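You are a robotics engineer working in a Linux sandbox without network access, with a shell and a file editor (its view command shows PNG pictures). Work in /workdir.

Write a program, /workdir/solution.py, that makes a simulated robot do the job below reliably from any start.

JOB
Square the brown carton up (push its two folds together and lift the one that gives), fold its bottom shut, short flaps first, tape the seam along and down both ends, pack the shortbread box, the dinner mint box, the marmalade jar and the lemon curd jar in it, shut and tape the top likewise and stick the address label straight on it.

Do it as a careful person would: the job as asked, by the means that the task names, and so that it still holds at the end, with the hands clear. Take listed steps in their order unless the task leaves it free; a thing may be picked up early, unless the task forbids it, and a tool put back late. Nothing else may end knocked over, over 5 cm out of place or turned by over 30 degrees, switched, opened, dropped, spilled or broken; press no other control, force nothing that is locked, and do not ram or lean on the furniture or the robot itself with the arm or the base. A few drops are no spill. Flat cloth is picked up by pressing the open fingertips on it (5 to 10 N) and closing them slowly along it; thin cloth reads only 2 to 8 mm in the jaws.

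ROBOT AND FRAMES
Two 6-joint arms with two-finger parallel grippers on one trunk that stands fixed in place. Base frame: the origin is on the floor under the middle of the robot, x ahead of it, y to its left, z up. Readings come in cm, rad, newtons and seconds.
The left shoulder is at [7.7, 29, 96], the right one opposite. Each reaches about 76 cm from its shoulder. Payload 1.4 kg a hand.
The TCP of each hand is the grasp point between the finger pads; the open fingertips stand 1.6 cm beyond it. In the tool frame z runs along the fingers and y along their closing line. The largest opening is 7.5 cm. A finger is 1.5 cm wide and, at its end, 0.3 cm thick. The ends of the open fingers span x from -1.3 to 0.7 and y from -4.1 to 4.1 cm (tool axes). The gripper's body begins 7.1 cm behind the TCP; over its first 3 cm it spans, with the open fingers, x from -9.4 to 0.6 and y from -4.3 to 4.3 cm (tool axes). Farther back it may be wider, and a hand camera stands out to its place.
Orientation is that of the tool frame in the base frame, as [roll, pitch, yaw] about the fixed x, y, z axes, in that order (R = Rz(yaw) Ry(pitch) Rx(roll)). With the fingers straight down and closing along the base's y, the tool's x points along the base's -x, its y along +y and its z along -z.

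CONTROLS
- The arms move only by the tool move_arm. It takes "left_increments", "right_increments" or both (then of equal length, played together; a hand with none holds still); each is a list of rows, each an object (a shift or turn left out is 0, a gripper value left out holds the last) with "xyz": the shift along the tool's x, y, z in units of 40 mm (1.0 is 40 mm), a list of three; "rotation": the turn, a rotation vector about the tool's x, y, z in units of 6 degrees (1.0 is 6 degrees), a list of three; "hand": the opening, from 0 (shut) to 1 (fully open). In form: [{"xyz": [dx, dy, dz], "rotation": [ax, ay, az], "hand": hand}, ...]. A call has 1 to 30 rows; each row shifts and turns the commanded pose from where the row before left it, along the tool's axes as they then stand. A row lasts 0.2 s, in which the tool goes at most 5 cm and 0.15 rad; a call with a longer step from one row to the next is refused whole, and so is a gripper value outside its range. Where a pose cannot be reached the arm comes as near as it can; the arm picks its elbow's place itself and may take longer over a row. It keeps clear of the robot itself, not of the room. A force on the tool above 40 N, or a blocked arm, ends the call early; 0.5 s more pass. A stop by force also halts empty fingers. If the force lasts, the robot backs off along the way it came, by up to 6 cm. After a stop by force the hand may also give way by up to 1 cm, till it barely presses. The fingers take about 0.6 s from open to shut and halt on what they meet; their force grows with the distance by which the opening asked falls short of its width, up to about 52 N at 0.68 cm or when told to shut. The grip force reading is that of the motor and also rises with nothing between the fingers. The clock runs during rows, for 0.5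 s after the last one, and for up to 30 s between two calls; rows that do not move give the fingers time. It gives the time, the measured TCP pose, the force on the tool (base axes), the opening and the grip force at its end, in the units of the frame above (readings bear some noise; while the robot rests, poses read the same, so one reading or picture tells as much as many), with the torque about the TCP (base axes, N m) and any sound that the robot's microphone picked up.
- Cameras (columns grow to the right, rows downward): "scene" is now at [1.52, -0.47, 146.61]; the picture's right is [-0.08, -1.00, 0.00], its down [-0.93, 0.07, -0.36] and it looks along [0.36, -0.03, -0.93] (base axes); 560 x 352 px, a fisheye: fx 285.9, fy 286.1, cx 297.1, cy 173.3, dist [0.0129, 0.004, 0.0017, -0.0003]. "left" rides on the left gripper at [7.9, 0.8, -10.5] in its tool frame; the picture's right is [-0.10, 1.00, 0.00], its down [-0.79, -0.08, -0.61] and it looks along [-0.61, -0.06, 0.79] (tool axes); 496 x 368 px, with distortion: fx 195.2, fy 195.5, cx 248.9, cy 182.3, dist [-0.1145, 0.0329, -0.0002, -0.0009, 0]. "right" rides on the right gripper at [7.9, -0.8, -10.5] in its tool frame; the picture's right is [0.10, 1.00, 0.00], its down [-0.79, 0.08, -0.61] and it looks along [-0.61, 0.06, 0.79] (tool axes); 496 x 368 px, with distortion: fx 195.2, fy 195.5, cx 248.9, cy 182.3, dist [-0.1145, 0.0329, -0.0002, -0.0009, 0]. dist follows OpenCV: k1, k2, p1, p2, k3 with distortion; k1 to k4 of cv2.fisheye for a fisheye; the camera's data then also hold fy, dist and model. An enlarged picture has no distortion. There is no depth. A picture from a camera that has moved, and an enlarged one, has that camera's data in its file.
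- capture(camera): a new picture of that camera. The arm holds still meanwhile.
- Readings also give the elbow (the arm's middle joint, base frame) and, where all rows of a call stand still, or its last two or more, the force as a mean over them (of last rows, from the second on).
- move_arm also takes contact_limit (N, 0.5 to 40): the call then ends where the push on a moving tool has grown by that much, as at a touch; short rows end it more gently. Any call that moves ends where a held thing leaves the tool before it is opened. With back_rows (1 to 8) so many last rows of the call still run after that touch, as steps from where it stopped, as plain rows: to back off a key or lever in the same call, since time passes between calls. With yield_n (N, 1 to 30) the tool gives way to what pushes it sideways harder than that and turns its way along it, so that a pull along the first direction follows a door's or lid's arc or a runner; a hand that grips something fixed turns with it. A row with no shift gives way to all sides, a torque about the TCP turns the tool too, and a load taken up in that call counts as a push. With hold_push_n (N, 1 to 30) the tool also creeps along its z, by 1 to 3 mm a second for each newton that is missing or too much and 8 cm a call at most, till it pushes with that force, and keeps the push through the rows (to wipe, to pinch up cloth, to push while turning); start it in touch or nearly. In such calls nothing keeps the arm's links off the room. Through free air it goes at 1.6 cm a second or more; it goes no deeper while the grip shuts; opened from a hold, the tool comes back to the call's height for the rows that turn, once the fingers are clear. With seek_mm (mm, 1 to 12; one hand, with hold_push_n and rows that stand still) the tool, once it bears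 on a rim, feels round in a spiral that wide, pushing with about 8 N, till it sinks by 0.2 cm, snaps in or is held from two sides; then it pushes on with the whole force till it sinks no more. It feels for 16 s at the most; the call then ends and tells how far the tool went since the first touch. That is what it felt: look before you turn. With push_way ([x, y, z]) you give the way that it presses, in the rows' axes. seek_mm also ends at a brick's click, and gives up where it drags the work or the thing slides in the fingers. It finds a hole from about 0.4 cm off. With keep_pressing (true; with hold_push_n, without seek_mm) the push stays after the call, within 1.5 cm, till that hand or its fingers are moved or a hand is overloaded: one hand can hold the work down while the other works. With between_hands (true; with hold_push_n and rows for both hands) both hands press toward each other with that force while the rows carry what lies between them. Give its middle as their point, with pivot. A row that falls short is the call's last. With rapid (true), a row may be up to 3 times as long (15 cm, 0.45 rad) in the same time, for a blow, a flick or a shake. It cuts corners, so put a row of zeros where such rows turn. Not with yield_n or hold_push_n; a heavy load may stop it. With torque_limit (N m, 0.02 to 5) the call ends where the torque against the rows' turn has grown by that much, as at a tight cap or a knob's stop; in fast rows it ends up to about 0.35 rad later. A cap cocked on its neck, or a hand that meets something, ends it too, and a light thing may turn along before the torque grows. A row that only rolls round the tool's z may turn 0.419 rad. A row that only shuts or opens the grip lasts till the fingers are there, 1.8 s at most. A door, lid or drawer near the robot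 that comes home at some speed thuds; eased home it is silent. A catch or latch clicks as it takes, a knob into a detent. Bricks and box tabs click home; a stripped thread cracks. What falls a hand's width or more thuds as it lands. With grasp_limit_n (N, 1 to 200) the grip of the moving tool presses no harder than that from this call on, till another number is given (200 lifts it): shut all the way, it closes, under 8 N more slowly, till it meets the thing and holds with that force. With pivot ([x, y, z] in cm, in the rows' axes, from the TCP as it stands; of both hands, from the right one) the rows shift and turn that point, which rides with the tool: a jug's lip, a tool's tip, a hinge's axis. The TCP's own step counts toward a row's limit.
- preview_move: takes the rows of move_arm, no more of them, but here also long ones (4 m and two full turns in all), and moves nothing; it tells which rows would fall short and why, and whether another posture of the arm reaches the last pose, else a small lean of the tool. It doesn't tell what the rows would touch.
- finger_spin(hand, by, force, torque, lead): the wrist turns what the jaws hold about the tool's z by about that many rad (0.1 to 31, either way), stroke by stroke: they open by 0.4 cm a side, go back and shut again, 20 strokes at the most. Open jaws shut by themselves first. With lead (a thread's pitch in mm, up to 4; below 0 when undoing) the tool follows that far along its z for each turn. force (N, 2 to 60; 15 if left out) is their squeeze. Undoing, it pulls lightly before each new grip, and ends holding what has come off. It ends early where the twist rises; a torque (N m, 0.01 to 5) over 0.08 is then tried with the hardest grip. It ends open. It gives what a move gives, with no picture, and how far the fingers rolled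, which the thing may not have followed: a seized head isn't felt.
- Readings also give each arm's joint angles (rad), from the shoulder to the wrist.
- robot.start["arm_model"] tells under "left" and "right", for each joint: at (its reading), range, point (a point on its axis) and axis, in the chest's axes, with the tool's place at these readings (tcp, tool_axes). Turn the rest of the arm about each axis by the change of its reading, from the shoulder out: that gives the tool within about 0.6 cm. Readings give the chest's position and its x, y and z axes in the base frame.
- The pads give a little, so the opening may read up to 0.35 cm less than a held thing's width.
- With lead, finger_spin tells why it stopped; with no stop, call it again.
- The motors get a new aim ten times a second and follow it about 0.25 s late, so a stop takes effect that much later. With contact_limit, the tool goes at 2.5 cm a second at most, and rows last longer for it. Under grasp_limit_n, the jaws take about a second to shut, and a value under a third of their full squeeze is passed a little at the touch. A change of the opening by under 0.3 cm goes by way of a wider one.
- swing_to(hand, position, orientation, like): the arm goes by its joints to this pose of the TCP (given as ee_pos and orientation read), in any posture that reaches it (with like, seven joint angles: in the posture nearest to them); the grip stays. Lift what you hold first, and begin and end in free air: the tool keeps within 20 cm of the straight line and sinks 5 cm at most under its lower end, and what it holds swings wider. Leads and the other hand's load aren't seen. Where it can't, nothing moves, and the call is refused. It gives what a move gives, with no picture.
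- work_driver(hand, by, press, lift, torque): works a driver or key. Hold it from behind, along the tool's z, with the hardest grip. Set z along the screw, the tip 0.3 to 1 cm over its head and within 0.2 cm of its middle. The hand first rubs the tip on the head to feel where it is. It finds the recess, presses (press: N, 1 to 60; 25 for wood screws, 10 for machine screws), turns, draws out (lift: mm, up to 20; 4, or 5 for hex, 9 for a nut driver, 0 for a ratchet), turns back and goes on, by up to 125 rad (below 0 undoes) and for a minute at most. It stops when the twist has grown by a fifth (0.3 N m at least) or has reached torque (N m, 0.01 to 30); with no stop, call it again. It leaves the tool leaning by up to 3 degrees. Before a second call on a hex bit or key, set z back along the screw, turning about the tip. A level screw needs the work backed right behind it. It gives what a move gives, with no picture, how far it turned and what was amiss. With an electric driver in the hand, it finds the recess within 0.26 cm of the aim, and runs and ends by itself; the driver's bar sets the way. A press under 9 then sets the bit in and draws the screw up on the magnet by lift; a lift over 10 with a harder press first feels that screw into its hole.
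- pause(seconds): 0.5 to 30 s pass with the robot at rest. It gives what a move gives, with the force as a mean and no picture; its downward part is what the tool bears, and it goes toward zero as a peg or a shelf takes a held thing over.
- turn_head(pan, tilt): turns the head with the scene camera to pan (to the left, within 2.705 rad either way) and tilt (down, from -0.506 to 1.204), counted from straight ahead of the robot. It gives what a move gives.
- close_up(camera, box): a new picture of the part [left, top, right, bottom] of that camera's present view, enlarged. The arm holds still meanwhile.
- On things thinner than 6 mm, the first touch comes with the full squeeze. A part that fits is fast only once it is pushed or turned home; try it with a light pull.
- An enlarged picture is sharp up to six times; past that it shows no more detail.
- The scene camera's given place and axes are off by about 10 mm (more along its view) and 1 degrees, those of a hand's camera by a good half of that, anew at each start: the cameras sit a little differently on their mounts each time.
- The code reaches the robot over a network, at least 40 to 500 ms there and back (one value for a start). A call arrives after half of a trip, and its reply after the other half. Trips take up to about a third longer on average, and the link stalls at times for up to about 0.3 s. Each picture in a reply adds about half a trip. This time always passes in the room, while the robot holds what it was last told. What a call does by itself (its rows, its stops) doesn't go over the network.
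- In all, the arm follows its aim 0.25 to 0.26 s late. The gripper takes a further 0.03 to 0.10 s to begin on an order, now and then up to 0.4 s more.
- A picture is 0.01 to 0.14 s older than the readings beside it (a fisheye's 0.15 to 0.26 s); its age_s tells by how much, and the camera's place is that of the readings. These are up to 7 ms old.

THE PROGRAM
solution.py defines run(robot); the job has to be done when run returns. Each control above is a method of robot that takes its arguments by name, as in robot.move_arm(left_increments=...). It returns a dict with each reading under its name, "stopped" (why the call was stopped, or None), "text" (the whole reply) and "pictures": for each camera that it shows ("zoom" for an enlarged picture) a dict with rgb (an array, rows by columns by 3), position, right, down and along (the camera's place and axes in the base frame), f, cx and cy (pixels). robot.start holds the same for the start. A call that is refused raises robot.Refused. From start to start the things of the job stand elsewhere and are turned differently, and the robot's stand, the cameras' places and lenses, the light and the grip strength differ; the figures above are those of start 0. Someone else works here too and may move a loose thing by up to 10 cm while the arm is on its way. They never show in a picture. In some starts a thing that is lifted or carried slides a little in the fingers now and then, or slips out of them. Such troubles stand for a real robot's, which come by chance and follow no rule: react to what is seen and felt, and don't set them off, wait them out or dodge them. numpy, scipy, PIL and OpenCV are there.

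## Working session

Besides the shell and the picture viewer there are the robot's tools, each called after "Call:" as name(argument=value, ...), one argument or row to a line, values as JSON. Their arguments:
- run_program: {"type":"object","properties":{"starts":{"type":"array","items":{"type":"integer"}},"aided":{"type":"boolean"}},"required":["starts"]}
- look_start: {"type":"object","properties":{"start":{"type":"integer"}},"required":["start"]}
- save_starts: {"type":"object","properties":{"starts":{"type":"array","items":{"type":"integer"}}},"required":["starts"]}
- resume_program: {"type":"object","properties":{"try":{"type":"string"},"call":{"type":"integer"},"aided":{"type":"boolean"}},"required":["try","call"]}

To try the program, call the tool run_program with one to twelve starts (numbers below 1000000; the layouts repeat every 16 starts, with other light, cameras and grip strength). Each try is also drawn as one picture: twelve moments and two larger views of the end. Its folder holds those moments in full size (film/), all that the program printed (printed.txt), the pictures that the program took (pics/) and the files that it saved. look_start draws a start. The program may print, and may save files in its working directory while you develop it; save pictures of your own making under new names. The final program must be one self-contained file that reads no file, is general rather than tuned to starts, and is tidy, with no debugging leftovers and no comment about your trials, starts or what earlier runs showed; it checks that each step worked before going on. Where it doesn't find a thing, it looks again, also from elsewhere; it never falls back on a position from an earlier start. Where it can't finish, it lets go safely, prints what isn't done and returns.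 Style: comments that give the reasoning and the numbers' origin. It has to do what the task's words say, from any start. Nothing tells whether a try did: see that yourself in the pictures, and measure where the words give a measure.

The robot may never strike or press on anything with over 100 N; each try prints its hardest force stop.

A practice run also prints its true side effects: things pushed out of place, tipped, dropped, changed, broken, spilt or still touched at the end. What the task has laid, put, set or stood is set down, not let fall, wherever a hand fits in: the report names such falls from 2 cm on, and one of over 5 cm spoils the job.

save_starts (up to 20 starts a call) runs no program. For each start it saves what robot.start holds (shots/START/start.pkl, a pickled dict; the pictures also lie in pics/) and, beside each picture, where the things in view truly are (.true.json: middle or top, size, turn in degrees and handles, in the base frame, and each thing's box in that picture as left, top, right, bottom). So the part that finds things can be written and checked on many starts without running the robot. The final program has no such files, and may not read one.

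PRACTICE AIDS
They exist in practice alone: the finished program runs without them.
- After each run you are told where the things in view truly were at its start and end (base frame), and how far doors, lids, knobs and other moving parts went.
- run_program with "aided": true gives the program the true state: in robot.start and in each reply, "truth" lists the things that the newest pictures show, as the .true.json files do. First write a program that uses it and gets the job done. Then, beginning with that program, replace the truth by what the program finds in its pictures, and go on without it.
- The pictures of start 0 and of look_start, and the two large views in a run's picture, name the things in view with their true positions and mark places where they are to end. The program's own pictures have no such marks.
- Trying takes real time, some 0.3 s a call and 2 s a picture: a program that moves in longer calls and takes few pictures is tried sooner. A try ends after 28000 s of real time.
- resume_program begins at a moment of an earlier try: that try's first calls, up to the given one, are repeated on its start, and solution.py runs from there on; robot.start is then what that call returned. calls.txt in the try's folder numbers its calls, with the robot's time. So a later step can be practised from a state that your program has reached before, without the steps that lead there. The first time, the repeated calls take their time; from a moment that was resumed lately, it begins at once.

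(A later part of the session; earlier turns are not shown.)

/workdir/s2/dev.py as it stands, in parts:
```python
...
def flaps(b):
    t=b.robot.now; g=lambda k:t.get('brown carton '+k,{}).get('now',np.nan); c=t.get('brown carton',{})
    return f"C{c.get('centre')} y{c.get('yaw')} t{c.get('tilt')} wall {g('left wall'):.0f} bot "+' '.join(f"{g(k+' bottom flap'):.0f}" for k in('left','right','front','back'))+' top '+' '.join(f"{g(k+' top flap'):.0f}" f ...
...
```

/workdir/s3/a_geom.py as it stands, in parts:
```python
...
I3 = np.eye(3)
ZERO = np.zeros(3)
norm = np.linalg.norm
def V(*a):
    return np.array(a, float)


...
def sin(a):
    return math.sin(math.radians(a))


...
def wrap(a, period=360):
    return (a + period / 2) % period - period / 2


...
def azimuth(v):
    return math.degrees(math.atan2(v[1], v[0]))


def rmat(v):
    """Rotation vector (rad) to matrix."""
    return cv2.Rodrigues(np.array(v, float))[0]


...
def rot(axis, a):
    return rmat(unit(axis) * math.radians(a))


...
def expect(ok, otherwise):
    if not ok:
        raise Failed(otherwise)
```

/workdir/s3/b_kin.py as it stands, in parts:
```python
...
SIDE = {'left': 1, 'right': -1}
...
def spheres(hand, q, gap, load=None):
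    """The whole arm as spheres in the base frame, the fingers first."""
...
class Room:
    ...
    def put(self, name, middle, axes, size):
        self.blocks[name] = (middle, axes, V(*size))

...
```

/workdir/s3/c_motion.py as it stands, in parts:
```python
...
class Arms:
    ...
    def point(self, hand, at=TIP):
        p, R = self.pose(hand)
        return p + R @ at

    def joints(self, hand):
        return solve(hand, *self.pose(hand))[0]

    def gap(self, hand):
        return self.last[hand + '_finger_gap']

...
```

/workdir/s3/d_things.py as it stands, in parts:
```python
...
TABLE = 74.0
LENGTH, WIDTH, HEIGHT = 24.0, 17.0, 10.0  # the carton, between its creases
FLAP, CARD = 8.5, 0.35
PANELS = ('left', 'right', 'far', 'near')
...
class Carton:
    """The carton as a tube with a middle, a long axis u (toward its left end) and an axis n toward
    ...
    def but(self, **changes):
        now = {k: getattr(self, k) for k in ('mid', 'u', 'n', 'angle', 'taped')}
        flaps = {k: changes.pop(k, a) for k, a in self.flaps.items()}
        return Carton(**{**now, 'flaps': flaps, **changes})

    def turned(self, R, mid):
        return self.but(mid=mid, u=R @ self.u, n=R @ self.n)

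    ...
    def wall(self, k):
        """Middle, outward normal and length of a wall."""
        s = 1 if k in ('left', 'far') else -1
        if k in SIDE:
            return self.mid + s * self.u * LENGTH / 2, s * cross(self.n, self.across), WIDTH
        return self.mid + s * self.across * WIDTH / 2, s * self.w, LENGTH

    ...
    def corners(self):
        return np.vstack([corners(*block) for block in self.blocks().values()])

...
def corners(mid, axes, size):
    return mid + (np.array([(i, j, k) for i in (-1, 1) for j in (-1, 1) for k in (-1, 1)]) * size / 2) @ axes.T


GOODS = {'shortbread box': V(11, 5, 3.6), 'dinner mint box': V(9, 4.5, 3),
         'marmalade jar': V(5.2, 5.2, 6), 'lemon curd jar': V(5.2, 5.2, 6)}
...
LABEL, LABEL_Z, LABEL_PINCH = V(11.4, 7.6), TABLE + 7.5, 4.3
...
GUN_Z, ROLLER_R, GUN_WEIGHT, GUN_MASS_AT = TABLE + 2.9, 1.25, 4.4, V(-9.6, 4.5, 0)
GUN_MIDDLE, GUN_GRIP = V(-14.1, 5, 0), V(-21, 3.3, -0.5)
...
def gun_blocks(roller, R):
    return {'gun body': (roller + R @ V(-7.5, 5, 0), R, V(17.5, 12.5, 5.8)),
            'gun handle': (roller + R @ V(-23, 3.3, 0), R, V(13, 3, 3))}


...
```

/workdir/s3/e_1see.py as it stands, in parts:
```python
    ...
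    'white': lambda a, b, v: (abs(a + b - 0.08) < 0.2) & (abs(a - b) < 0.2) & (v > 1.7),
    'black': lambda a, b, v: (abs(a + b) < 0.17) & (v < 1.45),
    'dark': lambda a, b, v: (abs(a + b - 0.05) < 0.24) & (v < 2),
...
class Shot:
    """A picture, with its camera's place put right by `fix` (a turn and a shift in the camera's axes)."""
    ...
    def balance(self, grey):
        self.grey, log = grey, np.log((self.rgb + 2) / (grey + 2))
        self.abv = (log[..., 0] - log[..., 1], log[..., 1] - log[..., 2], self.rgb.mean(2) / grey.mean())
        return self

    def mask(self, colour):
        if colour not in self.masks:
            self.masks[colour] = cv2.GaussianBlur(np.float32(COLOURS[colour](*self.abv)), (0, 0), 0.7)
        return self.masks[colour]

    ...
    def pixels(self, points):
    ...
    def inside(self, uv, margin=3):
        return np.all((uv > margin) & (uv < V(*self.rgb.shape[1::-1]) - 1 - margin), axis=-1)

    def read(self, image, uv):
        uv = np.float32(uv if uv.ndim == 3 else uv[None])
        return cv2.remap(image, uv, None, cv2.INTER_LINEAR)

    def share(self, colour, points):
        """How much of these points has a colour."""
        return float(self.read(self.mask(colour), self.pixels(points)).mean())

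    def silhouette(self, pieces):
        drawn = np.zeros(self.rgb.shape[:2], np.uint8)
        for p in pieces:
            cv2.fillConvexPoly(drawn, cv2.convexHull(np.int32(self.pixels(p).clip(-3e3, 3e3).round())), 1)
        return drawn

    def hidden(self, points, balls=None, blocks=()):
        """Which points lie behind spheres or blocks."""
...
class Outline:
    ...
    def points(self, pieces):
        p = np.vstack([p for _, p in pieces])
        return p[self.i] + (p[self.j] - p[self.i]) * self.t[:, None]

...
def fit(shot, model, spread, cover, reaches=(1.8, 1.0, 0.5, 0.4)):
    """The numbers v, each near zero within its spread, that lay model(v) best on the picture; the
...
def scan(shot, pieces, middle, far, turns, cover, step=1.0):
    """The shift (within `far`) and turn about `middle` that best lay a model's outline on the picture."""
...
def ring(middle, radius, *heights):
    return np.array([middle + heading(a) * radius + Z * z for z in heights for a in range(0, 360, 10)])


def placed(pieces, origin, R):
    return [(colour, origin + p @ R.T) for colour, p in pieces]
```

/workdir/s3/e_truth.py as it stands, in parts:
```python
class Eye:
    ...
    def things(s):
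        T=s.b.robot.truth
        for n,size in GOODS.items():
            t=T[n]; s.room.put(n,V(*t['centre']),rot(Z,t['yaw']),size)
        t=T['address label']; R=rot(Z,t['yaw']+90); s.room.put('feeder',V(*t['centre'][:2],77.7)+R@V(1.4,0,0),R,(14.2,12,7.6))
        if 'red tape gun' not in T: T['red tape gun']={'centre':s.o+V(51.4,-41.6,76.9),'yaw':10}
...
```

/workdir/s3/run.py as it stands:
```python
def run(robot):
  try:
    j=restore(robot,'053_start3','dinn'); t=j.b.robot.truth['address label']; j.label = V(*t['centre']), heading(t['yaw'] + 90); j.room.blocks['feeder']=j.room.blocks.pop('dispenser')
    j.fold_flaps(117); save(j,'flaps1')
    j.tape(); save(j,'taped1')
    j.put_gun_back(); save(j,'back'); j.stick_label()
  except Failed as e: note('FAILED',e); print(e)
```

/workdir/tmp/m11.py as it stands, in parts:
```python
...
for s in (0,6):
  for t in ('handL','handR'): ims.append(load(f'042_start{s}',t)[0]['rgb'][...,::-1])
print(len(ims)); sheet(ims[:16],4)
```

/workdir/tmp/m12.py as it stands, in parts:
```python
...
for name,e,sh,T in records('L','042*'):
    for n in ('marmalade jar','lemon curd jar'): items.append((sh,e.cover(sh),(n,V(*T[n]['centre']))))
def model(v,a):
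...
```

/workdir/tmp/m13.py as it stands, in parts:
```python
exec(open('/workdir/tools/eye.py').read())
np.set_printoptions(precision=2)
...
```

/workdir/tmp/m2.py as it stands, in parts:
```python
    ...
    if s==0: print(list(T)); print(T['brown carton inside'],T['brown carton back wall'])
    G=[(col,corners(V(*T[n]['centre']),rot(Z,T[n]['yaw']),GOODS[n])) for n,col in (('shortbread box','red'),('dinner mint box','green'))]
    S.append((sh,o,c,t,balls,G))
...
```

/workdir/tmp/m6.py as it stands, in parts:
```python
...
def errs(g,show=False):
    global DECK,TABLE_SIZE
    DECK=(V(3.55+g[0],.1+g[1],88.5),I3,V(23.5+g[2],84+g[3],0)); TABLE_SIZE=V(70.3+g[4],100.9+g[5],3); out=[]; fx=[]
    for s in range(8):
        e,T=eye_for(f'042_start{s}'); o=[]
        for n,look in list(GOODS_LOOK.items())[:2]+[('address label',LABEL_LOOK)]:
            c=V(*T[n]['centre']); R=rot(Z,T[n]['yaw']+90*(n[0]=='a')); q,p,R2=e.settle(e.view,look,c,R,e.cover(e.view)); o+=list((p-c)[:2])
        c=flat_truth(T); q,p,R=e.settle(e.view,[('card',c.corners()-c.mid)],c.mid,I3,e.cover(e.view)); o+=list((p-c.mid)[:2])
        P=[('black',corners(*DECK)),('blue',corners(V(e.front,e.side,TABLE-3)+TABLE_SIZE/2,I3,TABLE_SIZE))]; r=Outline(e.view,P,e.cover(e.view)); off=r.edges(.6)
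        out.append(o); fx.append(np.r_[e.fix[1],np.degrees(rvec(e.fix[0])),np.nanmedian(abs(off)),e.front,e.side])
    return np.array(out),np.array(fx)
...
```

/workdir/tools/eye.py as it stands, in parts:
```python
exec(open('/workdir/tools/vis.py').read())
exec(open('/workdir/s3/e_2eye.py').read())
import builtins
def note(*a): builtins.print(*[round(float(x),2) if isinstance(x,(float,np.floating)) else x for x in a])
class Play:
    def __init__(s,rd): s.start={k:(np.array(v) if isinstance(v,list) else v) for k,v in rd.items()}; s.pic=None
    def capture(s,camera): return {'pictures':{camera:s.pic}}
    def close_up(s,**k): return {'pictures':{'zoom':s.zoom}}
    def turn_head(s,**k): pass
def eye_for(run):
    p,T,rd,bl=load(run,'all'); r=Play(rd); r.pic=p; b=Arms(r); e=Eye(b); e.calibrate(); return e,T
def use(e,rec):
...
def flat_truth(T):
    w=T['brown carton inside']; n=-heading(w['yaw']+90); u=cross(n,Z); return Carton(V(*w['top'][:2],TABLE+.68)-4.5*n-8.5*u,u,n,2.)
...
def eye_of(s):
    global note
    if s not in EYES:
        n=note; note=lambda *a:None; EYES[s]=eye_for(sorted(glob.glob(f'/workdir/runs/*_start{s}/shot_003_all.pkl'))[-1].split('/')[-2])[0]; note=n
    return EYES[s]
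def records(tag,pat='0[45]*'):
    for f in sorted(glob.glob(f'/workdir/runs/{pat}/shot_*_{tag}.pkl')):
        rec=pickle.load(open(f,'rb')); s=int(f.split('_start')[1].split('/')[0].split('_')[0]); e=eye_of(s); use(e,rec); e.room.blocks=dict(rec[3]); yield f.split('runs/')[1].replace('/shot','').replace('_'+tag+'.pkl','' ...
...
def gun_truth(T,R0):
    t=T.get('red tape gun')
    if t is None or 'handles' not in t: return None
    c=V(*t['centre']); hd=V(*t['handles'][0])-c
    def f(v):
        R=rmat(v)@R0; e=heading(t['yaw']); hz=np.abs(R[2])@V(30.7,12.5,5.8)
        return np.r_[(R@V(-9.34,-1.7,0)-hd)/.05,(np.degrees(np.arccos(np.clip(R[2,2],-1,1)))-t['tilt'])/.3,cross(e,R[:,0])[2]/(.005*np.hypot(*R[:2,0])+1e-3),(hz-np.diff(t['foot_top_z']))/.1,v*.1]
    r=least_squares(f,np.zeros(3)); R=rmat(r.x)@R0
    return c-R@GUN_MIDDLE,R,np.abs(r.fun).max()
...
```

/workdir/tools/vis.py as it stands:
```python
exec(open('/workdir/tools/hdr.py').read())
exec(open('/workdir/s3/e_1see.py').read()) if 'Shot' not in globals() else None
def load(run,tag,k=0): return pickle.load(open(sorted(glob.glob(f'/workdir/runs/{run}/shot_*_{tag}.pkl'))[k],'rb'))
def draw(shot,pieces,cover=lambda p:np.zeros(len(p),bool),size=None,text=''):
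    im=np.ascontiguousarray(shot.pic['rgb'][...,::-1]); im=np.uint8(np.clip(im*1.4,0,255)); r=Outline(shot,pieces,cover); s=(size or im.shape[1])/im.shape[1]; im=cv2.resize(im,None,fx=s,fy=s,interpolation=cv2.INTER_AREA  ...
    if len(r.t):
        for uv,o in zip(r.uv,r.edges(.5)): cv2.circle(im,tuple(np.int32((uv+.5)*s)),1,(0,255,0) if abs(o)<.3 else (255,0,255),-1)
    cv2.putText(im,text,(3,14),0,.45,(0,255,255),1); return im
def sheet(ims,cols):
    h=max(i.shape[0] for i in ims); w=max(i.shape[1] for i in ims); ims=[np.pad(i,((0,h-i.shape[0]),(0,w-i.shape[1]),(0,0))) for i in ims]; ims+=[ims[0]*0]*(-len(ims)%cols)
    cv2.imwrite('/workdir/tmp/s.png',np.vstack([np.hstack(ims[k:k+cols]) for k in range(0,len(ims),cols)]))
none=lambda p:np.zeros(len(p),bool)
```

View /workdir/tmp/s.png

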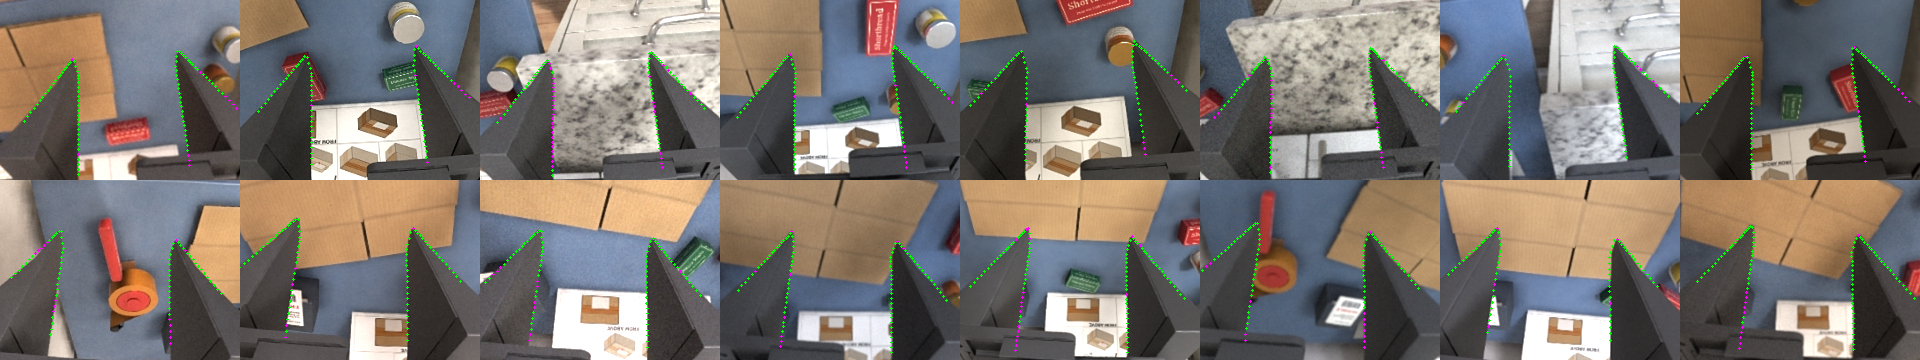

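```bash
cd /workdir && cat > s3/e_2eye.py <<'E'


DECK = (V(4.05, 0, 88.5), I3, V(23.2, 83, 0))  # the top of the robot's own trunk
TABLE_SIZE = V(69.5, 99.8, 3)
OPEN_FINGER = np.array([(x, 3.75 + y, z) for x, z, ys in ((0.5, 1.6, (0.2, 0.25)), (-1.2, 1.6, (0.2, 0.25)),
                                                          (0.5, -7, (0.5, 2.7)), (-8.1, -7, (0.5, 2.7))) for y in ys])
JAR = ('other', np.vstack([ring(ZERO, 2.58, -2.5, 1), ring(ZERO, 2.48, 2.7)]))
HUB = V(-10.55, 5.8, 0)
HANDLE = np.vstack([corners(V(-23, 3.25, 0), I3, V(12.4, 1.65, 2.5) + 0.6 * k) for k in I3])
# For each thing: the pieces of its model, the first of which is searched for; the height of its
# origin; and the turns to try.
LOOKS = {
    'gun': ([('red', ring(HUB, 3.88, 2.45)), ('roll', ring(HUB, 5.4, -2.4, 2.4)), ('red', HANDLE)], GUN_Z, range(-180, 180, 8)),
    'label': ([('white', corners(ZERO, I3, V(*LABEL, 0)))], LABEL_Z, range(-56, 57, 8)),
    'shortbread box': ([('red', corners(ZERO, I3, GOODS['shortbread box']))], TABLE + 1.8, range(-90, 90, 10)),
    'dinner mint box': ([('green', corners(ZERO, I3, GOODS['dinner mint box']))], TABLE + 1.5, range(-90, 90, 10)),
    'marmalade jar': ([('gold', ring(ZERO, 2.48, 2.7, 2.2)), JAR], TABLE + 3, [0]),
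    'lemon curd jar': ([('silver', ring(ZERO, 2.48, 2.7)), JAR], TABLE + 3, [0]),
}
# From the side, the tape shows on its way from the roll to the roller.
TAPING_GUN = [('red', ring(HUB, 3.88, 2.7)), ('red', HANDLE),
              ('roll', np.vstack([ring(HUB, 5.4, -2.15, 2.6), ring(ZERO, 1.2, -2.15, 2.6)]))]


def first(pair):
    return pair[0]


class Eye:
    """Finds things. Each finding begins with how well it was seen, from 0 to 1. The head stays
    where `calibrate` turns it."""

    def __init__(self, arms):
        self.b, self.room = arms, arms.room
        self.fix, self.view = (I3, ZERO), None
        self.mounts = {hand: self.mount(hand) for hand in SIDE}

    def mount(self, hand):
        """How far a hand's camera sits from its given place, by the open fingers in its first picture."""
        (p, R), shot = self.b.pose(hand), Shot(self.b.robot.start['pictures'][hand])
        on_fingers = np.array([(0, side * y, z) for side in (1, -1) for y in (4.4, 4.8, 5.2) for z in (-3, -4, -5)])
        shot.balance(np.median(shot.colours(p + on_fingers @ R.T), 0))
        fingers = [('dark', OPEN_FINGER), ('dark', OPEN_FINGER * (1, -1, 1))]
        v, support, _ = fit(shot, lambda v: placed(fingers, p - shot.axes @ v, R), V(0.3, 0.3, 0.7),
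                            lambda points: (points - p) @ R[:, 2] < -4, (1.2, 1, 0.7, 0.5, 0.3, 0.2))
        return I3, v * (support > 0.5)

    def overview(self):
        shot = Shot(self.b.robot.capture(camera='scene')['pictures']['scene'], self.fix)
        keep(self, 'all', shot)
        deck = np.array([(x, y, DECK[0][2]) for x in (7, 9, 11, 13) for y in range(-18, 19, 3)])
        self.view = shot.balance(self.view.grey if self.view else np.median(shot.colours(deck), 0))
        return self.view

    def close_up(self, at, size):
        """An enlarged picture, `size` cm across, round a point."""
        view = self.view
        half = size / 2 / norm(at - view.at) * view.f
        mid = np.clip(view.pixels(at), half, V(*view.rgb.shape[1::-1]) - half)
        box = [int(k) for k in np.r_[mid - half, mid + half]]
        shot = Shot(self.b.robot.close_up(camera='scene', box=box)['pictures']['zoom'], self.fix)
        keep(self, 'zoom', shot)
        return shot.balance(view.grey)

    def from_hand(self, hand):
        """A hand camera's picture, its colours set by the table in it."""
        shot = Shot(self.b.robot.capture(camera=hand)['pictures'][hand], self.mounts[hand])
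        keep(self, 'hand', shot)
        return shot.balance(shot.bluest(self.table_points(TABLE, 2)) * self.view.grey / self.blue)

    def table_points(self, z, step):
        """A grid over the table, up to the leaflet."""
        x, y = np.meshgrid(self.front + np.arange(0, 50, step), self.side + np.arange(0, 100, step))
        return np.dstack([x, y, np.full(x.shape, z)])

    def cover(self, shot, *but):
        """A test for points that the robot hides, or any thing whose name does not begin as in `but`."""
        balls = np.vstack([spheres(h, self.b.joints(h), self.b.gap(h)) for h in SIDE]) + (0, 0, 0, 0.6)
        balls = balls[norm(balls[:, :3] - shot.at, axis=1) > balls[:, 3] + 3]
        blocks = [k for name, k in self.room.blocks.items() if not name.startswith(but + ('table', 'wall', 'deck'))]
        deck = (DECK[0] - Z, I3, DECK[2] + V(1.4, 1.4, 1))
        return lambda p: shot.hidden(p, balls, blocks) | (p[:, 2] < 83) & shot.hidden(p, blocks=[deck])

    def calibrate(self):
        """Find the table, and put the head camera's place right by the outlines of table and trunk."""
        self.b.robot.turn_head(pan=-0.15, tilt=1.1)
        self.fix, self.view = (I3, ZERO), None
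        shot = self.overview()
        cover, mid = self.cover(shot), V(57, -16, TABLE - 1.5)
        mid += scan(shot, [('blue', corners(mid, I3, TABLE_SIZE))], mid, 24, [0], cover, 2.0)[0]

        def model(v):
            pieces = [('black', corners(*DECK)), ('blue', corners(mid + V(v[6], v[7], 0), I3, TABLE_SIZE))]
            return [(colour, (p - shot.at - shot.axes @ v[:3]) @ rmat(shot.axes @ v[3:6]) + shot.at) for colour, p in pieces]

        v, support, _ = fit(shot, model, V(1, 1, 1.5, 0.017, 0.017, 0.017, 5, 5), cover, (4, 3, 2, 1.2, 0.8, 0.5, 0.4))
        note('calibrated', v[:3], np.degrees(v[3:6]), mid[:2] + v[6:], support)
        expect(support > 0.5, 'the table was not found')
        self.fix = (rmat(v[3:6]), v[:3])
        self.view = Shot(shot.pic, self.fix).balance(shot.grey)
        self.front, self.side, _ = corner = mid + V(v[6], v[7], 0) - TABLE_SIZE / 2
        self.blue = self.view.bluest(self.table_points(TABLE, 2))
        # The table stands in a corner, with a leaflet along its back and a counter on its left.
        for name, at, size in (('table', (30, 50, -2), (60, 102, 10)), ('wall', (20, -7.5, 29), (110, 10, 100)),
                               ('wall left', (45, 120.5, 29), (34, 36, 60)), ('wall back', (53.7, 58.5, 24), (8, 100, 60))):
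            self.room.put(name, corner + at, I3, size)

    def spots(self, colour, z, width, name):
        """The four likeliest places over the table for a patch of a colour at height z."""
        shot, grid = self.view, self.table_points(z, 0.5)
        seen = shot.read(shot.mask(colour), shot.pixels(grid))
        seen[seen > 0] *= ~self.cover(shot, name)(grid[seen > 0])
        score = cv2.GaussianBlur(seen, (0, 0), width / 2) - cv2.GaussianBlur(seen, (0, 0), width * 1.5)
        for _ in range(4):
            spot = grid[np.unravel_index(score.argmax(), score.shape)]
            score[norm(grid - spot, axis=2) < width] = -1
            yield spot

    def settle(self, shot, name, origin, R, far, turns=None, rise=0.01):
        """Fit a thing that stands on the table within `far` of a guess. Returns its origin and axes too."""
        (pieces, _, all_turns), cover = LOOKS[name], self.cover(shot, name)
        mark = origin + R @ pieces[0][1].mean(0)
        shift, turn = scan(shot, placed(pieces, origin, R), mark, far, turns or all_turns, cover)
        origin, R = mark + shift + rot(Z, turn) @ (origin - mark), rot(Z, turn) @ R
        spread = V(3, 3, rise, 15 if len(all_turns) > 1 else 0.01)
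        v, support, length = fit(shot, lambda v: placed(pieces, origin + v[:3], rot(Z, v[3]) @ R), spread, cover, (1.2, 0.7, 0.4))
        return support * min(1, length / 15), origin + v[:3], rot(Z, v[3]) @ R

    def find(self, name):
        """Search the last overview for a thing, and fit it in an enlarged picture."""
        pieces, z, _ = LOOKS[name]
        colour, patch = pieces[0]
        mark = V(*patch.mean(0)[:2], patch[:, 2].max())
        guesses = [self.settle(self.view, name, spot - mark, I3, 3) for spot in self.spots(colour, z + mark[2], np.ptp(patch[:, 1]), name)]
        _, origin, R = max(guesses, key=first)
        middle = np.vstack([p for _, p in placed(pieces, origin, R)]).mean(0)
        return self.settle(self.close_up(middle, 42 if name == 'gun' else 30), name, origin, R, 1, [0])

    def loose(self, shot, pieces, origin, R, pivot, spread, *but):
        """Fit a thing that may be shifted any way from a guess, and turned about a point."""
        def pose(v):
            return pivot + v[:3] + rmat(v[3:]) @ (origin - pivot), rmat(v[3:]) @ R

        v, support, length = fit(shot, lambda v: placed(pieces, *pose(v)), np.repeat(spread, 3), self.cover(shot, *but),
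                                 (3, 2.2, 1.5, 1, 0.7, 0.5, 0.4))
        return (support * min(1, length / 40 * len(pieces) ** -1 * 3), *pose(v))

    def held_gun(self, roller, R):
        """The fingers are within a centimetre and 5 degrees of where they read, which settles what
        the picture leaves open."""
        shot = self.close_up(roller + R @ GUN_MIDDLE, 44)
        # Seen at a slant, the roll's face is as pale as card.
        carton = shot.silhouette(corners(mid, axes, size + 1) for k, (mid, axes, size) in self.room.blocks.items()
                                 if k.startswith('box'))
        shot.masks['roll'] = np.maximum(shot.mask('roll'), shot.mask('card') * (1 - carton))
        return self.loose(shot, LOOKS['gun'][0] if R[2, 2] > 0.7 else TAPING_GUN, roller, R, roller + R @ GUN_GRIP, (0.6, 0.06))

    def fit_carton(self, shot, c, far, turns):
        hides = self.cover(shot, 'box', *GOODS)

        def cover(p):
            # The floor, seen in front of the table, has the colour of card.
            rays = p - shot.at
            return hides(p) | (shot.at[0] + rays[:, 0] / rays[:, 2] * (TABLE - shot.at[2]) < self.front - 1)

        def varied(c, v):
            angle, mid = 90.0 if c.taped else abs(c.angle + v[3]), c.mid + V(v[0], v[1], v[4])
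            if abs(c.n[2]) < 0.5:
                mid[2] = TABLE + CARD + WIDTH / 2 * sin(angle) + v[4]
            return c.turned(rot(Z, v[2]), mid).but(angle=angle, **{k: c.flaps[k] + d for k, d in zip(PANELS, v[5:])})

        def pieces(c):
            return [('card', corners(*block)) for block in c.blocks().values()]

        # A flap that was never folded stands within 3 degrees of its wall.
        c = varied(c.but(**{k: 0.0 for k, a in c.flaps.items() if abs(a) < 12}), np.zeros(9))
        shift, turn = scan(shot, pieces(c), c.mid, far, turns, cover, 1.0 if far < 5 else 1.5)
        c = c.turned(rot(Z, turn), c.mid + shift)
        spread = np.r_[3, 3, 10, 15 if c.angle > 10 else 1, 0.15, [{0: 3, 90: 0.5}.get(c.flaps[k], 8) for k in PANELS]]
        v, support, length = fit(shot, lambda v: pieces(varied(c, v)), spread, cover, (2.5, 1.8, 1.2, 0.8, 0.5, 0.4))
        return support * min(1, length / 50), varied(c, v)

    def carton(self, guesses):
        """The best fitting of some guesses at the carton, each moved by up to 14 cm. The first is the likeliest."""
        def best(shot, guesses, far, turns):
            found = [self.fit_carton(shot, c, far, turns) for c in guesses]
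            return max([(found[0][0] + 0.04, found[0][1])] + found[1:], key=first)

        found = best(self.close_up(guesses[0].mid, 58), guesses, 4, range(-12, 13, 6))
        if found[0] < 0.72:
            guess = best(self.overview(), guesses, 14, range(-42, 43, 7))[1]
            found = max(found, best(self.close_up(guess.mid, 58), [guess], 2, [0]), key=first)
        return found
E
python3 - <<'E'
s=open('/workdir/s3/e_2eye.py').read()
s=s.replace("min(1, length / 40 * len(pieces) ** -1 * 3)","min(1, length / (14 * len(pieces)))")
open('/workdir/s3/e_2eye.py','w').write(s)
s=open('/workdir/s3/e_1see.py').read()
s=s.replace("    'black':","    'silver': lambda a, b, v: (abs(a + b - 0.08) < 0.2) & (abs(a - b) < 0.2) & (v > 1.3),\n    'black':")
s=s.replace('''    def share(self, colour''','''    def colours(self, points):
        uv = self.pixels(points.reshape(-1, 3))
        return self.read(self.rgb, uv[self.inside(uv)])[0]

    def bluest(self, points):
        """The table's colour: that of the bluest eighth of these points."""
        rgb = self.colours(points)
        blueness = (rgb[:, 2] + 10) / (rgb[:, 0] + 10)
        return np.median(rgb[blueness >= np.quantile(blueness, 7 / 8)], 0)

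    def share(self, colour''')
open('/workdir/s3/e_1see.py','w').write(s)
s=open('/workdir/tools/eye.py').read()
s=s.replace("def eye_for(run):\n    p,T,rd,bl=load(run,'all'); r=Play(rd);","keep=lambda *a:None\ndef eye_for(run):\n    p,T,rd,bl=load(run,'all'); r=Play(rd); r.start=pickle.load(open('/workdir/shots/%d/start.pkl'%(int(run.split('start')[1])%16),'rb'));").replace("e=Eye(b); e.calibrate()","e=Eye(b); b.last=Play(rd).start; e.calibrate()")
open('/workdir/tools/eye.py','w').write(s)
E
cat > tmp/m14.py <<'E'
exec(open('/workdir/tools/eye.py').read())
for s in range(8):
    t0=time.time(); e,T=eye_for(f'042_start{s}'); e.close_up=lambda *a:e.view; out=[]
    q,c=e.carton([Carton(next(e.spots('card',TABLE+1,27,'box')),Y,-X,2.)]); t=flat_truth(T); out+=['flat',q,(c.mid-t.mid)[:2],azimuth(c.u)-azimuth(t.u)]; e.room.blocks.update(c.blocks())
    for n in LOOKS:
        q,p,R=e.find(n); t=T[{'gun':'red tape gun','label':'address label'}.get(n,n)]
        if n=='gun': e.room.blocks.update(gun_blocks(p,R)); p=p+R@GUN_MIDDLE
        elif n=='label': e.room.put('label feeder',V(*p[:2],77.7)+R@V(1.4,0,0),R,(14.2,12,7.6))
        else: e.room.put(n,p,R,GOODS[n])
        out+=['|',n[:4],round(q,1),(p-t['centre'])[:2],round(wrap(azimuth(R[:,0])-t['yaw']-90*(n=='label'),180)) if 'jar' not in n else '']
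    note(*out,time.time()-t0)
ims=[]
for name,e,sh,T in records('thing','053*'):
    h='left'; sh=Shot(sh.pic,e.mounts[h]); sh.balance(sh.bluest(e.table_points(TABLE,2))*e.view.grey/e.blue); tip=e.b.point(h); n=min((k for k in GOODS if k in e.room.blocks),key=lambda k:norm(e.room.blocks[k][0]-tip)); mid,R,size=e.room.blocks[n]
    t0=time.time(); q,p,R2=e.settle(sh,n,mid,R,10,None,1.0); note(name,n,q,p-mid,azimuth(R2[:,0])-azimuth(R[:,0]),sh.grey,time.time()-t0); ims.append(draw(sh,placed(LOOKS[n][0],p,R2),e.cover(sh,n))[:240,100:400])
sheet(ims,5)
E
python3 tmp/m14.py | sed 's/  */ /g'
```

```text
calibrated [-0.7 0.5 0.9] [-0.7 0.5 0.1] [64.9 -8.6] 0.83
flat 0.85 [ 0.4 -0.1] 0.61 | gun 1.0 [0.1 0.1] 0 | labe 1.0 [-0.1 0. ] 1 | shor 1.0 [-0. 0.] 1 | dinn 1.0 [-0.1 -0.1] 3 | marm 0.7 [0.1 0.1] | lemo 0.3 [37.4 -9.6] 0.96
calibrated [-0.4 0.4 0.1] [-0.3 -0.2 0.1] [50.2 -8.4] 0.86
flat 0.84 [0.3 0.1] 1.05 | gun 1.0 [0.1 0.1] 0 | labe 1.0 [-0. 0.] 0 | shor 1.0 [0.1 0.1] 0 | dinn 0.8 [-0.3 -0.2] 1 | marm 1.0 [0.1 0.1] | lemo 1.0 [0.2 0.2] 0.62
calibrated [-0.1 0.7 -1.5] [-0.1 0.4 -0.4] [ 55.3 -18.4] 0.71
flat 0.87 [ 0.3 -0.1] 0.57 | gun 0.9 [0.3 0. ] 0 | labe 1.0 [-0. 0.1] 1 | shor 1.0 [0. 0.2] 0 | dinn 0.7 [0.1 0.2] 4 | marm 1.0 [0.1 0.1] | lemo 1.0 [0.2 0.2] 0.56
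calibrated [-0.4 0.6 2.4] [-0.6 -0.9 -0. ] [ 59.9 -13.5] 0.86
flat 0.85 [ 0.3 -0.2] -0.01 | gun 1.0 [0.2 0.1] 0 | labe 1.0 [-0.1 -0. ] 0 | shor 0.7 [0. 0.3] 2 | dinn 0.9 [ 0.1 -0. ] 0 | marm 1.0 [0.2 0.1] | lemo 0.9 [0.2 0.2] 0.66
calibrated [-0. -0.1 -0.7] [0.3 0.6 0.1] [ 50.2 -13.4] 0.88
flat 0.9 [ 0.2 -0. ] 0.4 | gun 1.0 [0.2 0.1] 0 | labe 1.0 [0. 0.1] 0 | shor 0.8 [-0. 0.] 1 | dinn 0.7 [-0. -0.1] -2 | marm 1.0 [0.2 0.2] | lemo 0.9 [0.1 0.2] 0.85
calibrated [-0.3 -0.1 1.1] [-0.1 0.1 0.2] [ 55. -23.4] 0.77
flat 0.89 [ 0.2 -0.2] 0.27 | gun 1.0 [0.1 0. ] 1 | labe 1.0 [-0.1 0. ] 1 | shor 0.9 [ 0. -0.] 0 | dinn 0.8 [-0. -0.1] -1 | marm 1.0 [0.1 0. ] | lemo 0.9 [0.2 0. ] 0.81
calibrated [ 0. -1.3 0.2] [0.2 0.4 0.6] [59.9 -8.4] 0.81
flat 0.85 [0.3 0. ] 0.47 | gun 0.9 [0.1 0.1] 0 | labe 0.9 [-0.2 0.1] 0 | shor 0.8 [0. 0.2] -1 | dinn 0.7 [-0.2 0.1] 0 | marm 0.9 [0.1 0.2] | lemo 0.9 [0.2 0.2] 0.88
calibrated [ 0. 0.7 -1.4] [-0.3 0.4 -1. ] [ 55.4 -18.4] 0.75
flat 0.88 [ 0.2 -0.1] 0.44 | gun 0.9 [0.3 0.1] 0 | labe 0.9 [0.1 0.1] 0 | shor 1.0 [-0. 0.2] 1 | dinn 0.6 [-0.1 0.4] 4 | marm 1.0 [-0. 0.1] | lemo 1.0 [-0. 0.2] 0.84
053_start0_005 shortbread box 0.89 [ 0.6 -0.4 1.1] -1.85 [49.9 43.6 40.1] 0.08
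053_start0_015 dinner mint box 0.62 [ 5.1 -8.1 -1.2] 29.41 [51. 44.9 42.2] 0.09
053_start2_005 marmalade jar 0.7 [-0.3 -0.6 0.7] 0.0 [62.3 60.1 60.5] 0.02
053_start3_154 marmalade jar 0.71 [-0.8 0.4 -0.6] -0.0 [44.1 45.2 48. ] 0.02
053_start3_167 lemon curd jar 0.9 [-0.6 0.3 -0.8] -0.0 [51.8 52.3 54.8] 0.02
053_start3_180 shortbread box 0.98 [-0.8 0.9 0.1] 0.31 [50.6 52. 55.8] 0.08
053_start3_193 dinner mint box 0.84 [ 0. -0.1 -1.1] 2.12 [49.6 50. 52. ] 0.12
053_start3_203 dinner mint box 0.95 [-0.8 0.5 -0.6] -0.34 [50.7 51.7 54.9] 0.11
053_start7_005 dinner mint box 0.94 [-0.3 -0.5 0.3] 3.66 [38.3 36.4 35.9] 0.11
```

View /workdir/tmp/s.png

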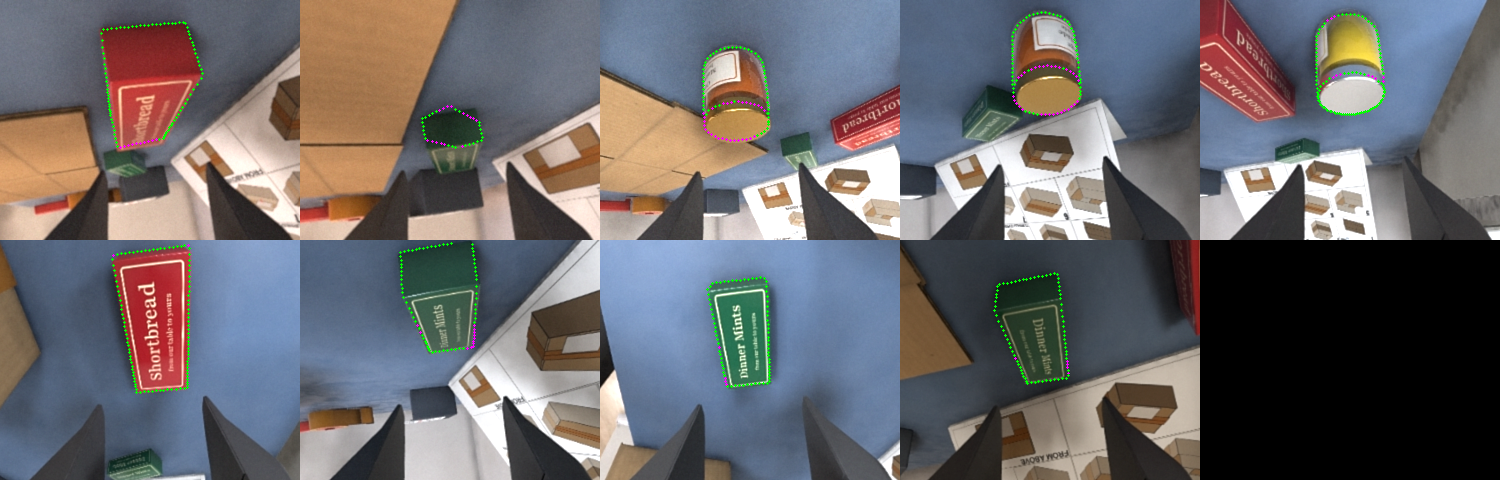

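```bash
cd /workdir && sed -i "s/'green': lambda a, b, v: .*/'green': lambda a, b, v: (b - a > 0.17) \& (a < -0.05) \& (b > 0.03),/" s3/e_1see.py && cat > tmp/m15.py <<'E'
exec(open('/workdir/tools/eye.py').read())
np.set_printoptions(precision=2)
for s in range(8):
    e=eye_of(s); T=load(f'042_start{s}','all')[1]; sh=e.view
    for n in ('lemon curd jar','marmalade jar'):
        c=V(*T[n]['centre']); uv=sh.pixels(ring(c,1.2,2.7)); print(s,n[:4],c,[round(float(np.median(sh.read(k,uv))),2) for k in sh.abv],e.cover(sh)(ring(c,2.4,2.7)).mean(),end='   ')
    print([tuple(p[:2].round()) for p in e.spots('silver',79.7,5,'lemon')])
E
python3 tmp/m15.py;python3 tmp/m14.py | sed 's/  */ /g' | grep -v calib | cut -c1-250
```

```text
0 lemo [41.6 35.6 77. ] [-0.01, 0.01, 2.88] 0.0   0 marm [49.9 34.3 77. ] [0.22, 0.59, 1.57] 0.0   [(74.0, -10.0), (54.0, 41.0), (67.0, -26.0), (74.0, 25.0)]
1 lemo [40.3 28.2 77. ] [0.02, 0.1, 2.56] 0.0   1 marm [28. 18. 77.] [0.25, 0.7, 1.86] 0.0   [(40.0, 28.0), (50.0, 41.0), (21.0, 41.0), (60.0, -6.0)]
2 lemo [39.3 24.4 77. ] [0.03, 0.06, 2.43] 0.0   2 marm [31.3  9.2 77. ] [0.28, 0.65, 1.72] 0.0   [(39.0, 25.0), (28.0, 31.0), (38.0, -68.0), (23.0, 31.0)]
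3 lemo [40.1 25.6 77. ] [0.04, 0.08, 2.69] 0.0   3 marm [58.4 21.  77. ] [0.28, 0.68, 1.67] 0.0   [(40.0, 26.0), (32.0, 36.0), (69.0, -16.0), (45.0, 36.0)]
4 lemo [28.7 21.1 77. ] [0.02, 0.08, 2.89] 0.0   4 marm [45.8 24.8 77. ] [0.26, 0.74, 1.58] 0.0   [(29.0, 21.0), (21.0, 36.0), (29.0, 36.0), (62.0, -13.0)]
5 lemo [45.8  7.7 77. ] [0.02, 0.03, 2.88] 0.0   5 marm [31.9 11.4 77. ] [0.25, 0.63, 1.7] 0.0   [(46.0, 8.0), (47.0, 26.0), (52.0, 26.0), (36.0, 26.0)]
6 lemo [50.6 20.5 77. ] [0.05, 0.1, 3.18] 0.0   6 marm [32.8 25.  77. ] [0.27, 0.67, 1.89] 0.0   [(51.0, 21.0), (58.0, 41.0), (69.0, -10.0), (69.0, -2.0)]
7 lemo [28.1 23.  77. ] [0.03, 0.07, 2.54] 0.0   7 marm [30.9 12.4 77. ] [0.27, 0.7, 1.54] 0.0   [(28.0, 23.0), (35.0, -68.0), (27.0, 31.0), (66.0, -15.0)]
flat 0.85 [ 0.4 -0.1] 0.61 | gun 1.0 [0.1 0.1] 0 | labe 1.0 [-0.1 0. ] 1 | shor 1.0 [-0. 0.] 1 | dinn 1.0 [-0.2 -0.1] 3 | marm 0.7 [0.1 0.1] | lemo 0.3 [37.4 -9.6] 0.63
flat 0.84 [0.3 0.1] 1.05 | gun 1.0 [0.1 0.1] 0 | labe 1.0 [-0. 0.] 0 | shor 1.0 [0.1 0.1] 0 | dinn 0.8 [-0.3 -0.2] 1 | marm 1.0 [0.1 0.1] | lemo 1.0 [0.2 0.2] 0.82
flat 0.87 [ 0.3 -0.1] 0.57 | gun 0.9 [0.3 0. ] 0 | labe 1.0 [-0. 0.1] 1 | shor 1.0 [0. 0.2] 0 | dinn 0.7 [0. 0.2] 3 | marm 1.0 [0.1 0.1] | lemo 1.0 [0.2 0.2] 0.81
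flat 0.85 [ 0.3 -0.2] -0.01 | gun 1.0 [0.2 0.1] 0 | labe 1.0 [-0.1 -0. ] 0 | shor 0.7 [0. 0.3] 2 | dinn 0.9 [ 0.1 -0. ] 0 | marm 1.0 [0.2 0.1] | lemo 0.9 [0.2 0.2] 0.84
flat 0.9 [ 0.2 -0. ] 0.4 | gun 1.0 [0.2 0.1] 0 | labe 1.0 [0. 0.1] 0 | shor 0.8 [-0. 0.] 1 | dinn 0.7 [-0. -0.1] -2 | marm 1.0 [0.2 0.2] | lemo 0.9 [0.1 0.2] 0.81
flat 0.89 [ 0.2 -0.2] 0.27 | gun 1.0 [0.1 0. ] 1 | labe 1.0 [-0.1 0. ] 1 | shor 0.9 [ 0. -0.] 0 | dinn 0.7 [ 0.1 -0.1] 1 | marm 1.0 [0.1 0. ] | lemo 0.9 [0.2 0. ] 0.8
flat 0.85 [0.3 0. ] 0.47 | gun 0.9 [0.1 0.1] 0 | labe 0.9 [-0.2 0.1] 0 | shor 0.8 [0. 0.2] -1 | dinn 0.8 [-0.2 0.1] 0 | marm 0.9 [0.1 0.2] | lemo 0.9 [0.2 0.2] 0.65
flat 0.88 [ 0.2 -0.1] 0.44 | gun 0.9 [0.3 0.1] 0 | labe 0.9 [0.1 0.1] 0 | shor 1.0 [-0. 0.2] 1 | dinn 0.6 [0. 0.4] 3 | marm 1.0 [-0. 0.1] | lemo 1.0 [-0. 0.2] 0.57
053_start0_005 shortbread box 0.89 [ 0.6 -0.4 1.1] -1.85 [49.9 43.6 40.1] 0.05
053_start0_015 dinner mint box 0.53 [ 5. -6.7 -0. ] 1.79 [51. 44.9 42.2] 0.06
053_start2_005 marmalade jar 0.7 [-0.3 -0.6 0.7] 0.0 [62.3 60.1 60.5] 0.02
053_start3_154 marmalade jar 0.71 [-0.8 0.4 -0.6] -0.0 [44.1 45.2 48. ] 0.01
053_start3_167 lemon curd jar 0.9 [-0.6 0.3 -0.8] -0.0 [51.8 52.3 54.8] 0.01
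053_start3_180 shortbread box 0.98 [-0.8 0.9 0.1] 0.31 [50.6 52. 55.8] 0.05
053_start3_193 dinner mint box 0.96 [ 0. -0. -1.] 1.99 [49.6 50. 52. ] 0.08
053_start3_203 dinner mint box 0.94 [-0.8 0.5 -0.5] -0.42 [50.7 51.7 54.9] 0.08
053_start7_005 dinner mint box 1.0 [-0.3 -0.5 0.3] 3.15 [38.3 36.4 35.9] 0.08
```

```bash
cd /workdir && python3 - <<'E'
s=open('s3/e_2eye.py').read()
s=s.replace("[('silver', ring(ZERO, 2.48, 2.7)), JAR]","[JAR, ('white', ring(ZERO, 2.48, 2.7))]")
s=s.replace("mark = V(*patch.mean(0)[:2], patch[:, 2].max())","mark = patch.mean(0)").replace("The four likeliest","The six likeliest").replace("for _ in range(4):\n            spot","for _ in range(6):\n            spot")
s=s.replace("('white', ring(ZERO, 2.48, 2.7))","('silver', ring(ZERO, 2.48, 2.7))")
open('s3/e_2eye.py','w').write(s)
E
python3 tmp/m14.py | sed 's/  */ /g' | grep  flat | cut -c95-250; cat tools/dry3.py tools/dryc.sh tools/mk3.sh tools/log.sh; sed -n 125,185p s3/b_kin.py
```

```text
 | dinn 1.0 [-0.2 -0.1] 3 | marm 0.7 [0.1 0.1] | lemo 0.7 [0.1 0.2] 0.85
dinn 0.8 [-0.3 -0.2] 0 | marm 1.0 [0.1 0.1] | lemo 1.0 [0.2 0.2] 0.75
| dinn 0.7 [0. 0.2] 3 | marm 1.0 [0.1 0.1] | lemo 1.0 [0.2 0.2] 0.76
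 2 | dinn 0.9 [ 0.1 -0. ] 0 | marm 1.0 [0.2 0.1] | lemo 0.9 [0.2 0.2] 0.84
inn 0.7 [-0. -0.1] -2 | marm 1.0 [0.2 0.2] | lemo 0.9 [0.1 0.2] 0.72
0 | dinn 0.7 [ 0.1 -0.1] 1 | marm 1.0 [0.1 0. ] | lemo 0.9 [0.2 0. ] 0.8
| dinn 0.8 [-0.2 0.1] 0 | marm 0.9 [0.1 0.2] | lemo 0.9 [0.2 0.2] 0.77
 | dinn 0.6 [-0. 0.3] 3 | marm 1.0 [-0. 0.1] | lemo 1.0 [-0. 0.2] 0.73
# dry run: perfect arm, no world; only checks reach and syntax
import sys,pickle,importlib.util,numpy as np,os
os.environ["DRY"]="1"; os.chdir(os.environ.get('DRYDIR','/workdir/tmp'))
sp=importlib.util.spec_from_file_location('sol','/workdir/solution.py'); S=importlib.util.module_from_spec(sp); sp.loader.exec_module(S)
from scipy.spatial.transform import Rotation as Ro
_rpy=lambda o: Ro.from_euler('xyz',o).as_matrix()
class Fake:
    class Refused(Exception): pass
    def __init__(s,n):
        s.start=pickle.load(open(f'/workdir/shots/{n}/start.pkl','rb')); s.st=dict(s.start); s.t=0; s.calls=0
        import json
        s.st['truth']=s.start['truth']=json.load(open(f'/workdir/shots/{n}/pics/000_scene.true.json'))['things']
    def rep(s): s.calls+=1; s.st['time']=round(s.t,1); s.st['text']=''; s.st['stopped']=None; return dict(s.st)
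    def move_arm(s,**k):
        for h in('left','right'):
            p=np.array(s.st[h+'_ee_pos']);R=_rpy(s.st[h+'_orientation'])
            rows=k.get(h+'_increments',[])
            for r in rows:
                assert np.linalg.norm(r.get('xyz',[0]))*4<=5.001 and np.linalg.norm(r.get('rotation',[0]))*np.radians(6)<=.1501
                p=p+R@np.array(r.get('xyz',[0,0,0]))*4; R=R@Ro.from_rotvec(np.array(r.get('rotation',[0,0,0]))*np.radians(6)).as_matrix()
            s.st[h+'_ee_pos']=p.tolist(); s.st[h+'_orientation']=Ro.from_matrix(R).as_euler('xyz').tolist()
            for r in rows:
                if 'hand' in r: s.st[h+'_finger_gap']=r['hand']*7.5
            if rows: n=len(rows); s.st[h+'_joint angles']=np.insert(S.solve(h,p,R)[0],2,0).tolist()
        s.t+=n*.2+.8; return s.rep()
    def swing_to(s,hand,position,orientation,like=None):
        s.st[hand+'_ee_pos']=position; s.st[hand+'_orientation']=orientation; assert S.margin(hand,np.array(position),_rpy(orientation))>0; return s.rep()
    def turn_head(s,**k): return s.rep()
    def pause(s,**k): return s.rep()
    def capture(s,camera): return {'pictures':{camera:s.start['pictures'][camera]},'truth':s.st['truth']}
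    def close_up(s,camera,box): return {'pictures':{'zoom':s.start['pictures'][camera]},'truth':s.st['truth']}
f=Fake(int(sys.argv[1]))
S.run(f); print('dry ok',round(f.t),'s',f.calls,'calls')
#!/bin/bash
G=${G:-'^carry\|packer\|^place\|^work [0-2-]'} /workdir/tools/dryall.sh "$@" | awk '/^#/{printf "\n"} {printf "%s; ",$0}' | sed 's/place /P /g;s/shortbread box/S/g;s/dinner mint box/M/g;s/marmalade jar/J1/g;s/lemon curd jar/J2/g;s/ 7[57]\.[0-9]\]/]/g;s/ 77 \?\]/]/g;s/carry/c/g;s/ 8[27]\.[68]\]/]/g;s/ 79.3\]/]/g;s/\[7.5, 7.5\]/TT/g;s/\[7.5, 0\]/Tp/g;s/\[0, 7.5\]/pT/g;s/\[0, 0\]/pp/g;s/ 88 / /g'; echo; date
#!/bin/bash
cd /workdir; cat s3/a_geom.py s3/b_kin.py s3/c_motion.py s3/d_things.py s3/dev.py s3/${EYE:-e_truth}.py s3/f_job.py s3/g_*.py s3/run.py 2>/dev/null > solution.py; python3 -m py_compile solution.py
#!/bin/bash
# log.sh run [tail]
for d in /workdir/runs/$1*; do echo "## $(basename $d)"; cat $d/log.txt | grep -v "^   feel\|^   -\?[0-9]" | grep -v "${X:-zzzz}" | sed 's/np.float64//g;s/array//g;s/ top [-0-9nan ]*$//;s/| C\[[^]]*\] y[-0-9.None]* t[0-9None]*/|/;s/  */ /g;s/\[ /[/g;s/\. / /g' | cut -c1-${W:-150} | tail -${2:-60}; done; date
def fit_pose(hand, point, at, R0, gauge=None, gap=0.0, weight=I3, room=1.0, spare=0.12, load=None):
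    """The joint angles that put the tool point `at` on `point`, turned as near R0 as the joint
    limits (with `spare` rad left) and the obstacles (with `room` cm left) allow. `weight` says
    how much a turn about each of its rows counts. Also returns the worst shortfall."""
    def state(v):
        R = rmat(v) @ R0
        q, slack = solve(hand, point - R @ at, R)
        short = [10 * np.maximum(0, spare - slack)]
        if gauge:
            short.append(np.maximum(0, room - gauge(spheres(hand, q, gap, load))))
        return q, np.concatenate(short)

    q, short = state(ZERO)
    if short.max() > 0:
        v = least_squares(lambda v: np.r_[weight @ v, 4 * state(v)[1]], ZERO, max_nfev=40, xtol=1e-4).x
        q, short = state(v)
    return q, short.max()


def find_path(hand, q0, q1, gauge, gap, load=None, room=2.0):
    """Way points in joint space from q0 to q1: straight if that is free, else by two random
    trees, shortened afterwards. A sphere that is nearer than `room` to something at either end
    may stay that near."""
    def clear(q):
        return gauge(spheres(hand, q, gap, load))

    c0, c1 = clear(q0), clear(q1)

    def free(q):
        near = [np.where(c < room, c - 0.25, room) + max(0, 6 * norm(q - e) - 2) for c, e in ((c0, q0), (c1, q1))]
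        return q[2] > CRANK + 0.2 and np.all(clear(q) >= np.minimum(room, np.minimum(*near)))

    def edge(a, b):
        n = int(np.abs((b - a) * V(50, 50, 45, 28, 22, 14)).sum() / 2) + 2
        order = sorted(range(1, n), key=lambda k: -(k & -k))
        return all(free(a + (b - a) * k / n) for k in order)

    if edge(q0, q1):
        return [q1]
    rng = np.random.default_rng(0)
    trees = [[[q0]], [[q1]]]
    for k in range(1500):
        mine, theirs = trees[k % 2], trees[1 - k % 2]
        aim = np.clip(q0 + (q1 - q0) * rng.random() + rng.normal(0, 0.25 + k / 1500, 6), LOW + 0.1, HIGH - 0.1)
        branch = min(mine, key=lambda b: norm(b[-1] - aim))
        q = branch[-1] + (aim - branch[-1]) * min(1, rng.uniform(0.15, 0.7) / norm(aim - branch[-1]))
        if not (free(q) and edge(branch[-1], q)):
            continue
        mine.append(branch + [q])
        for meet in sorted(theirs, key=lambda b: norm(b[-1] - q))[:2]:
            if edge(q, meet[-1]):
                path = mine[-1] + meet[::-1]
                path = path[::-1] if k % 2 else path
                for _ in range(40):
                    u, v = sorted(rng.uniform(0, len(path) - 1, 2))
                    a, b = (path[int(w)] + (path[int(w) + 1] - path[int(w)]) * (w % 1) for w in (u, v))
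                    if int(u) < int(v) and edge(a, b):
                        path = path[:int(u) + 1] + [a, b] + path[int(v) + 1:]
                return path[1:]
    raise Failed(f'no free way for the {hand} arm')
```

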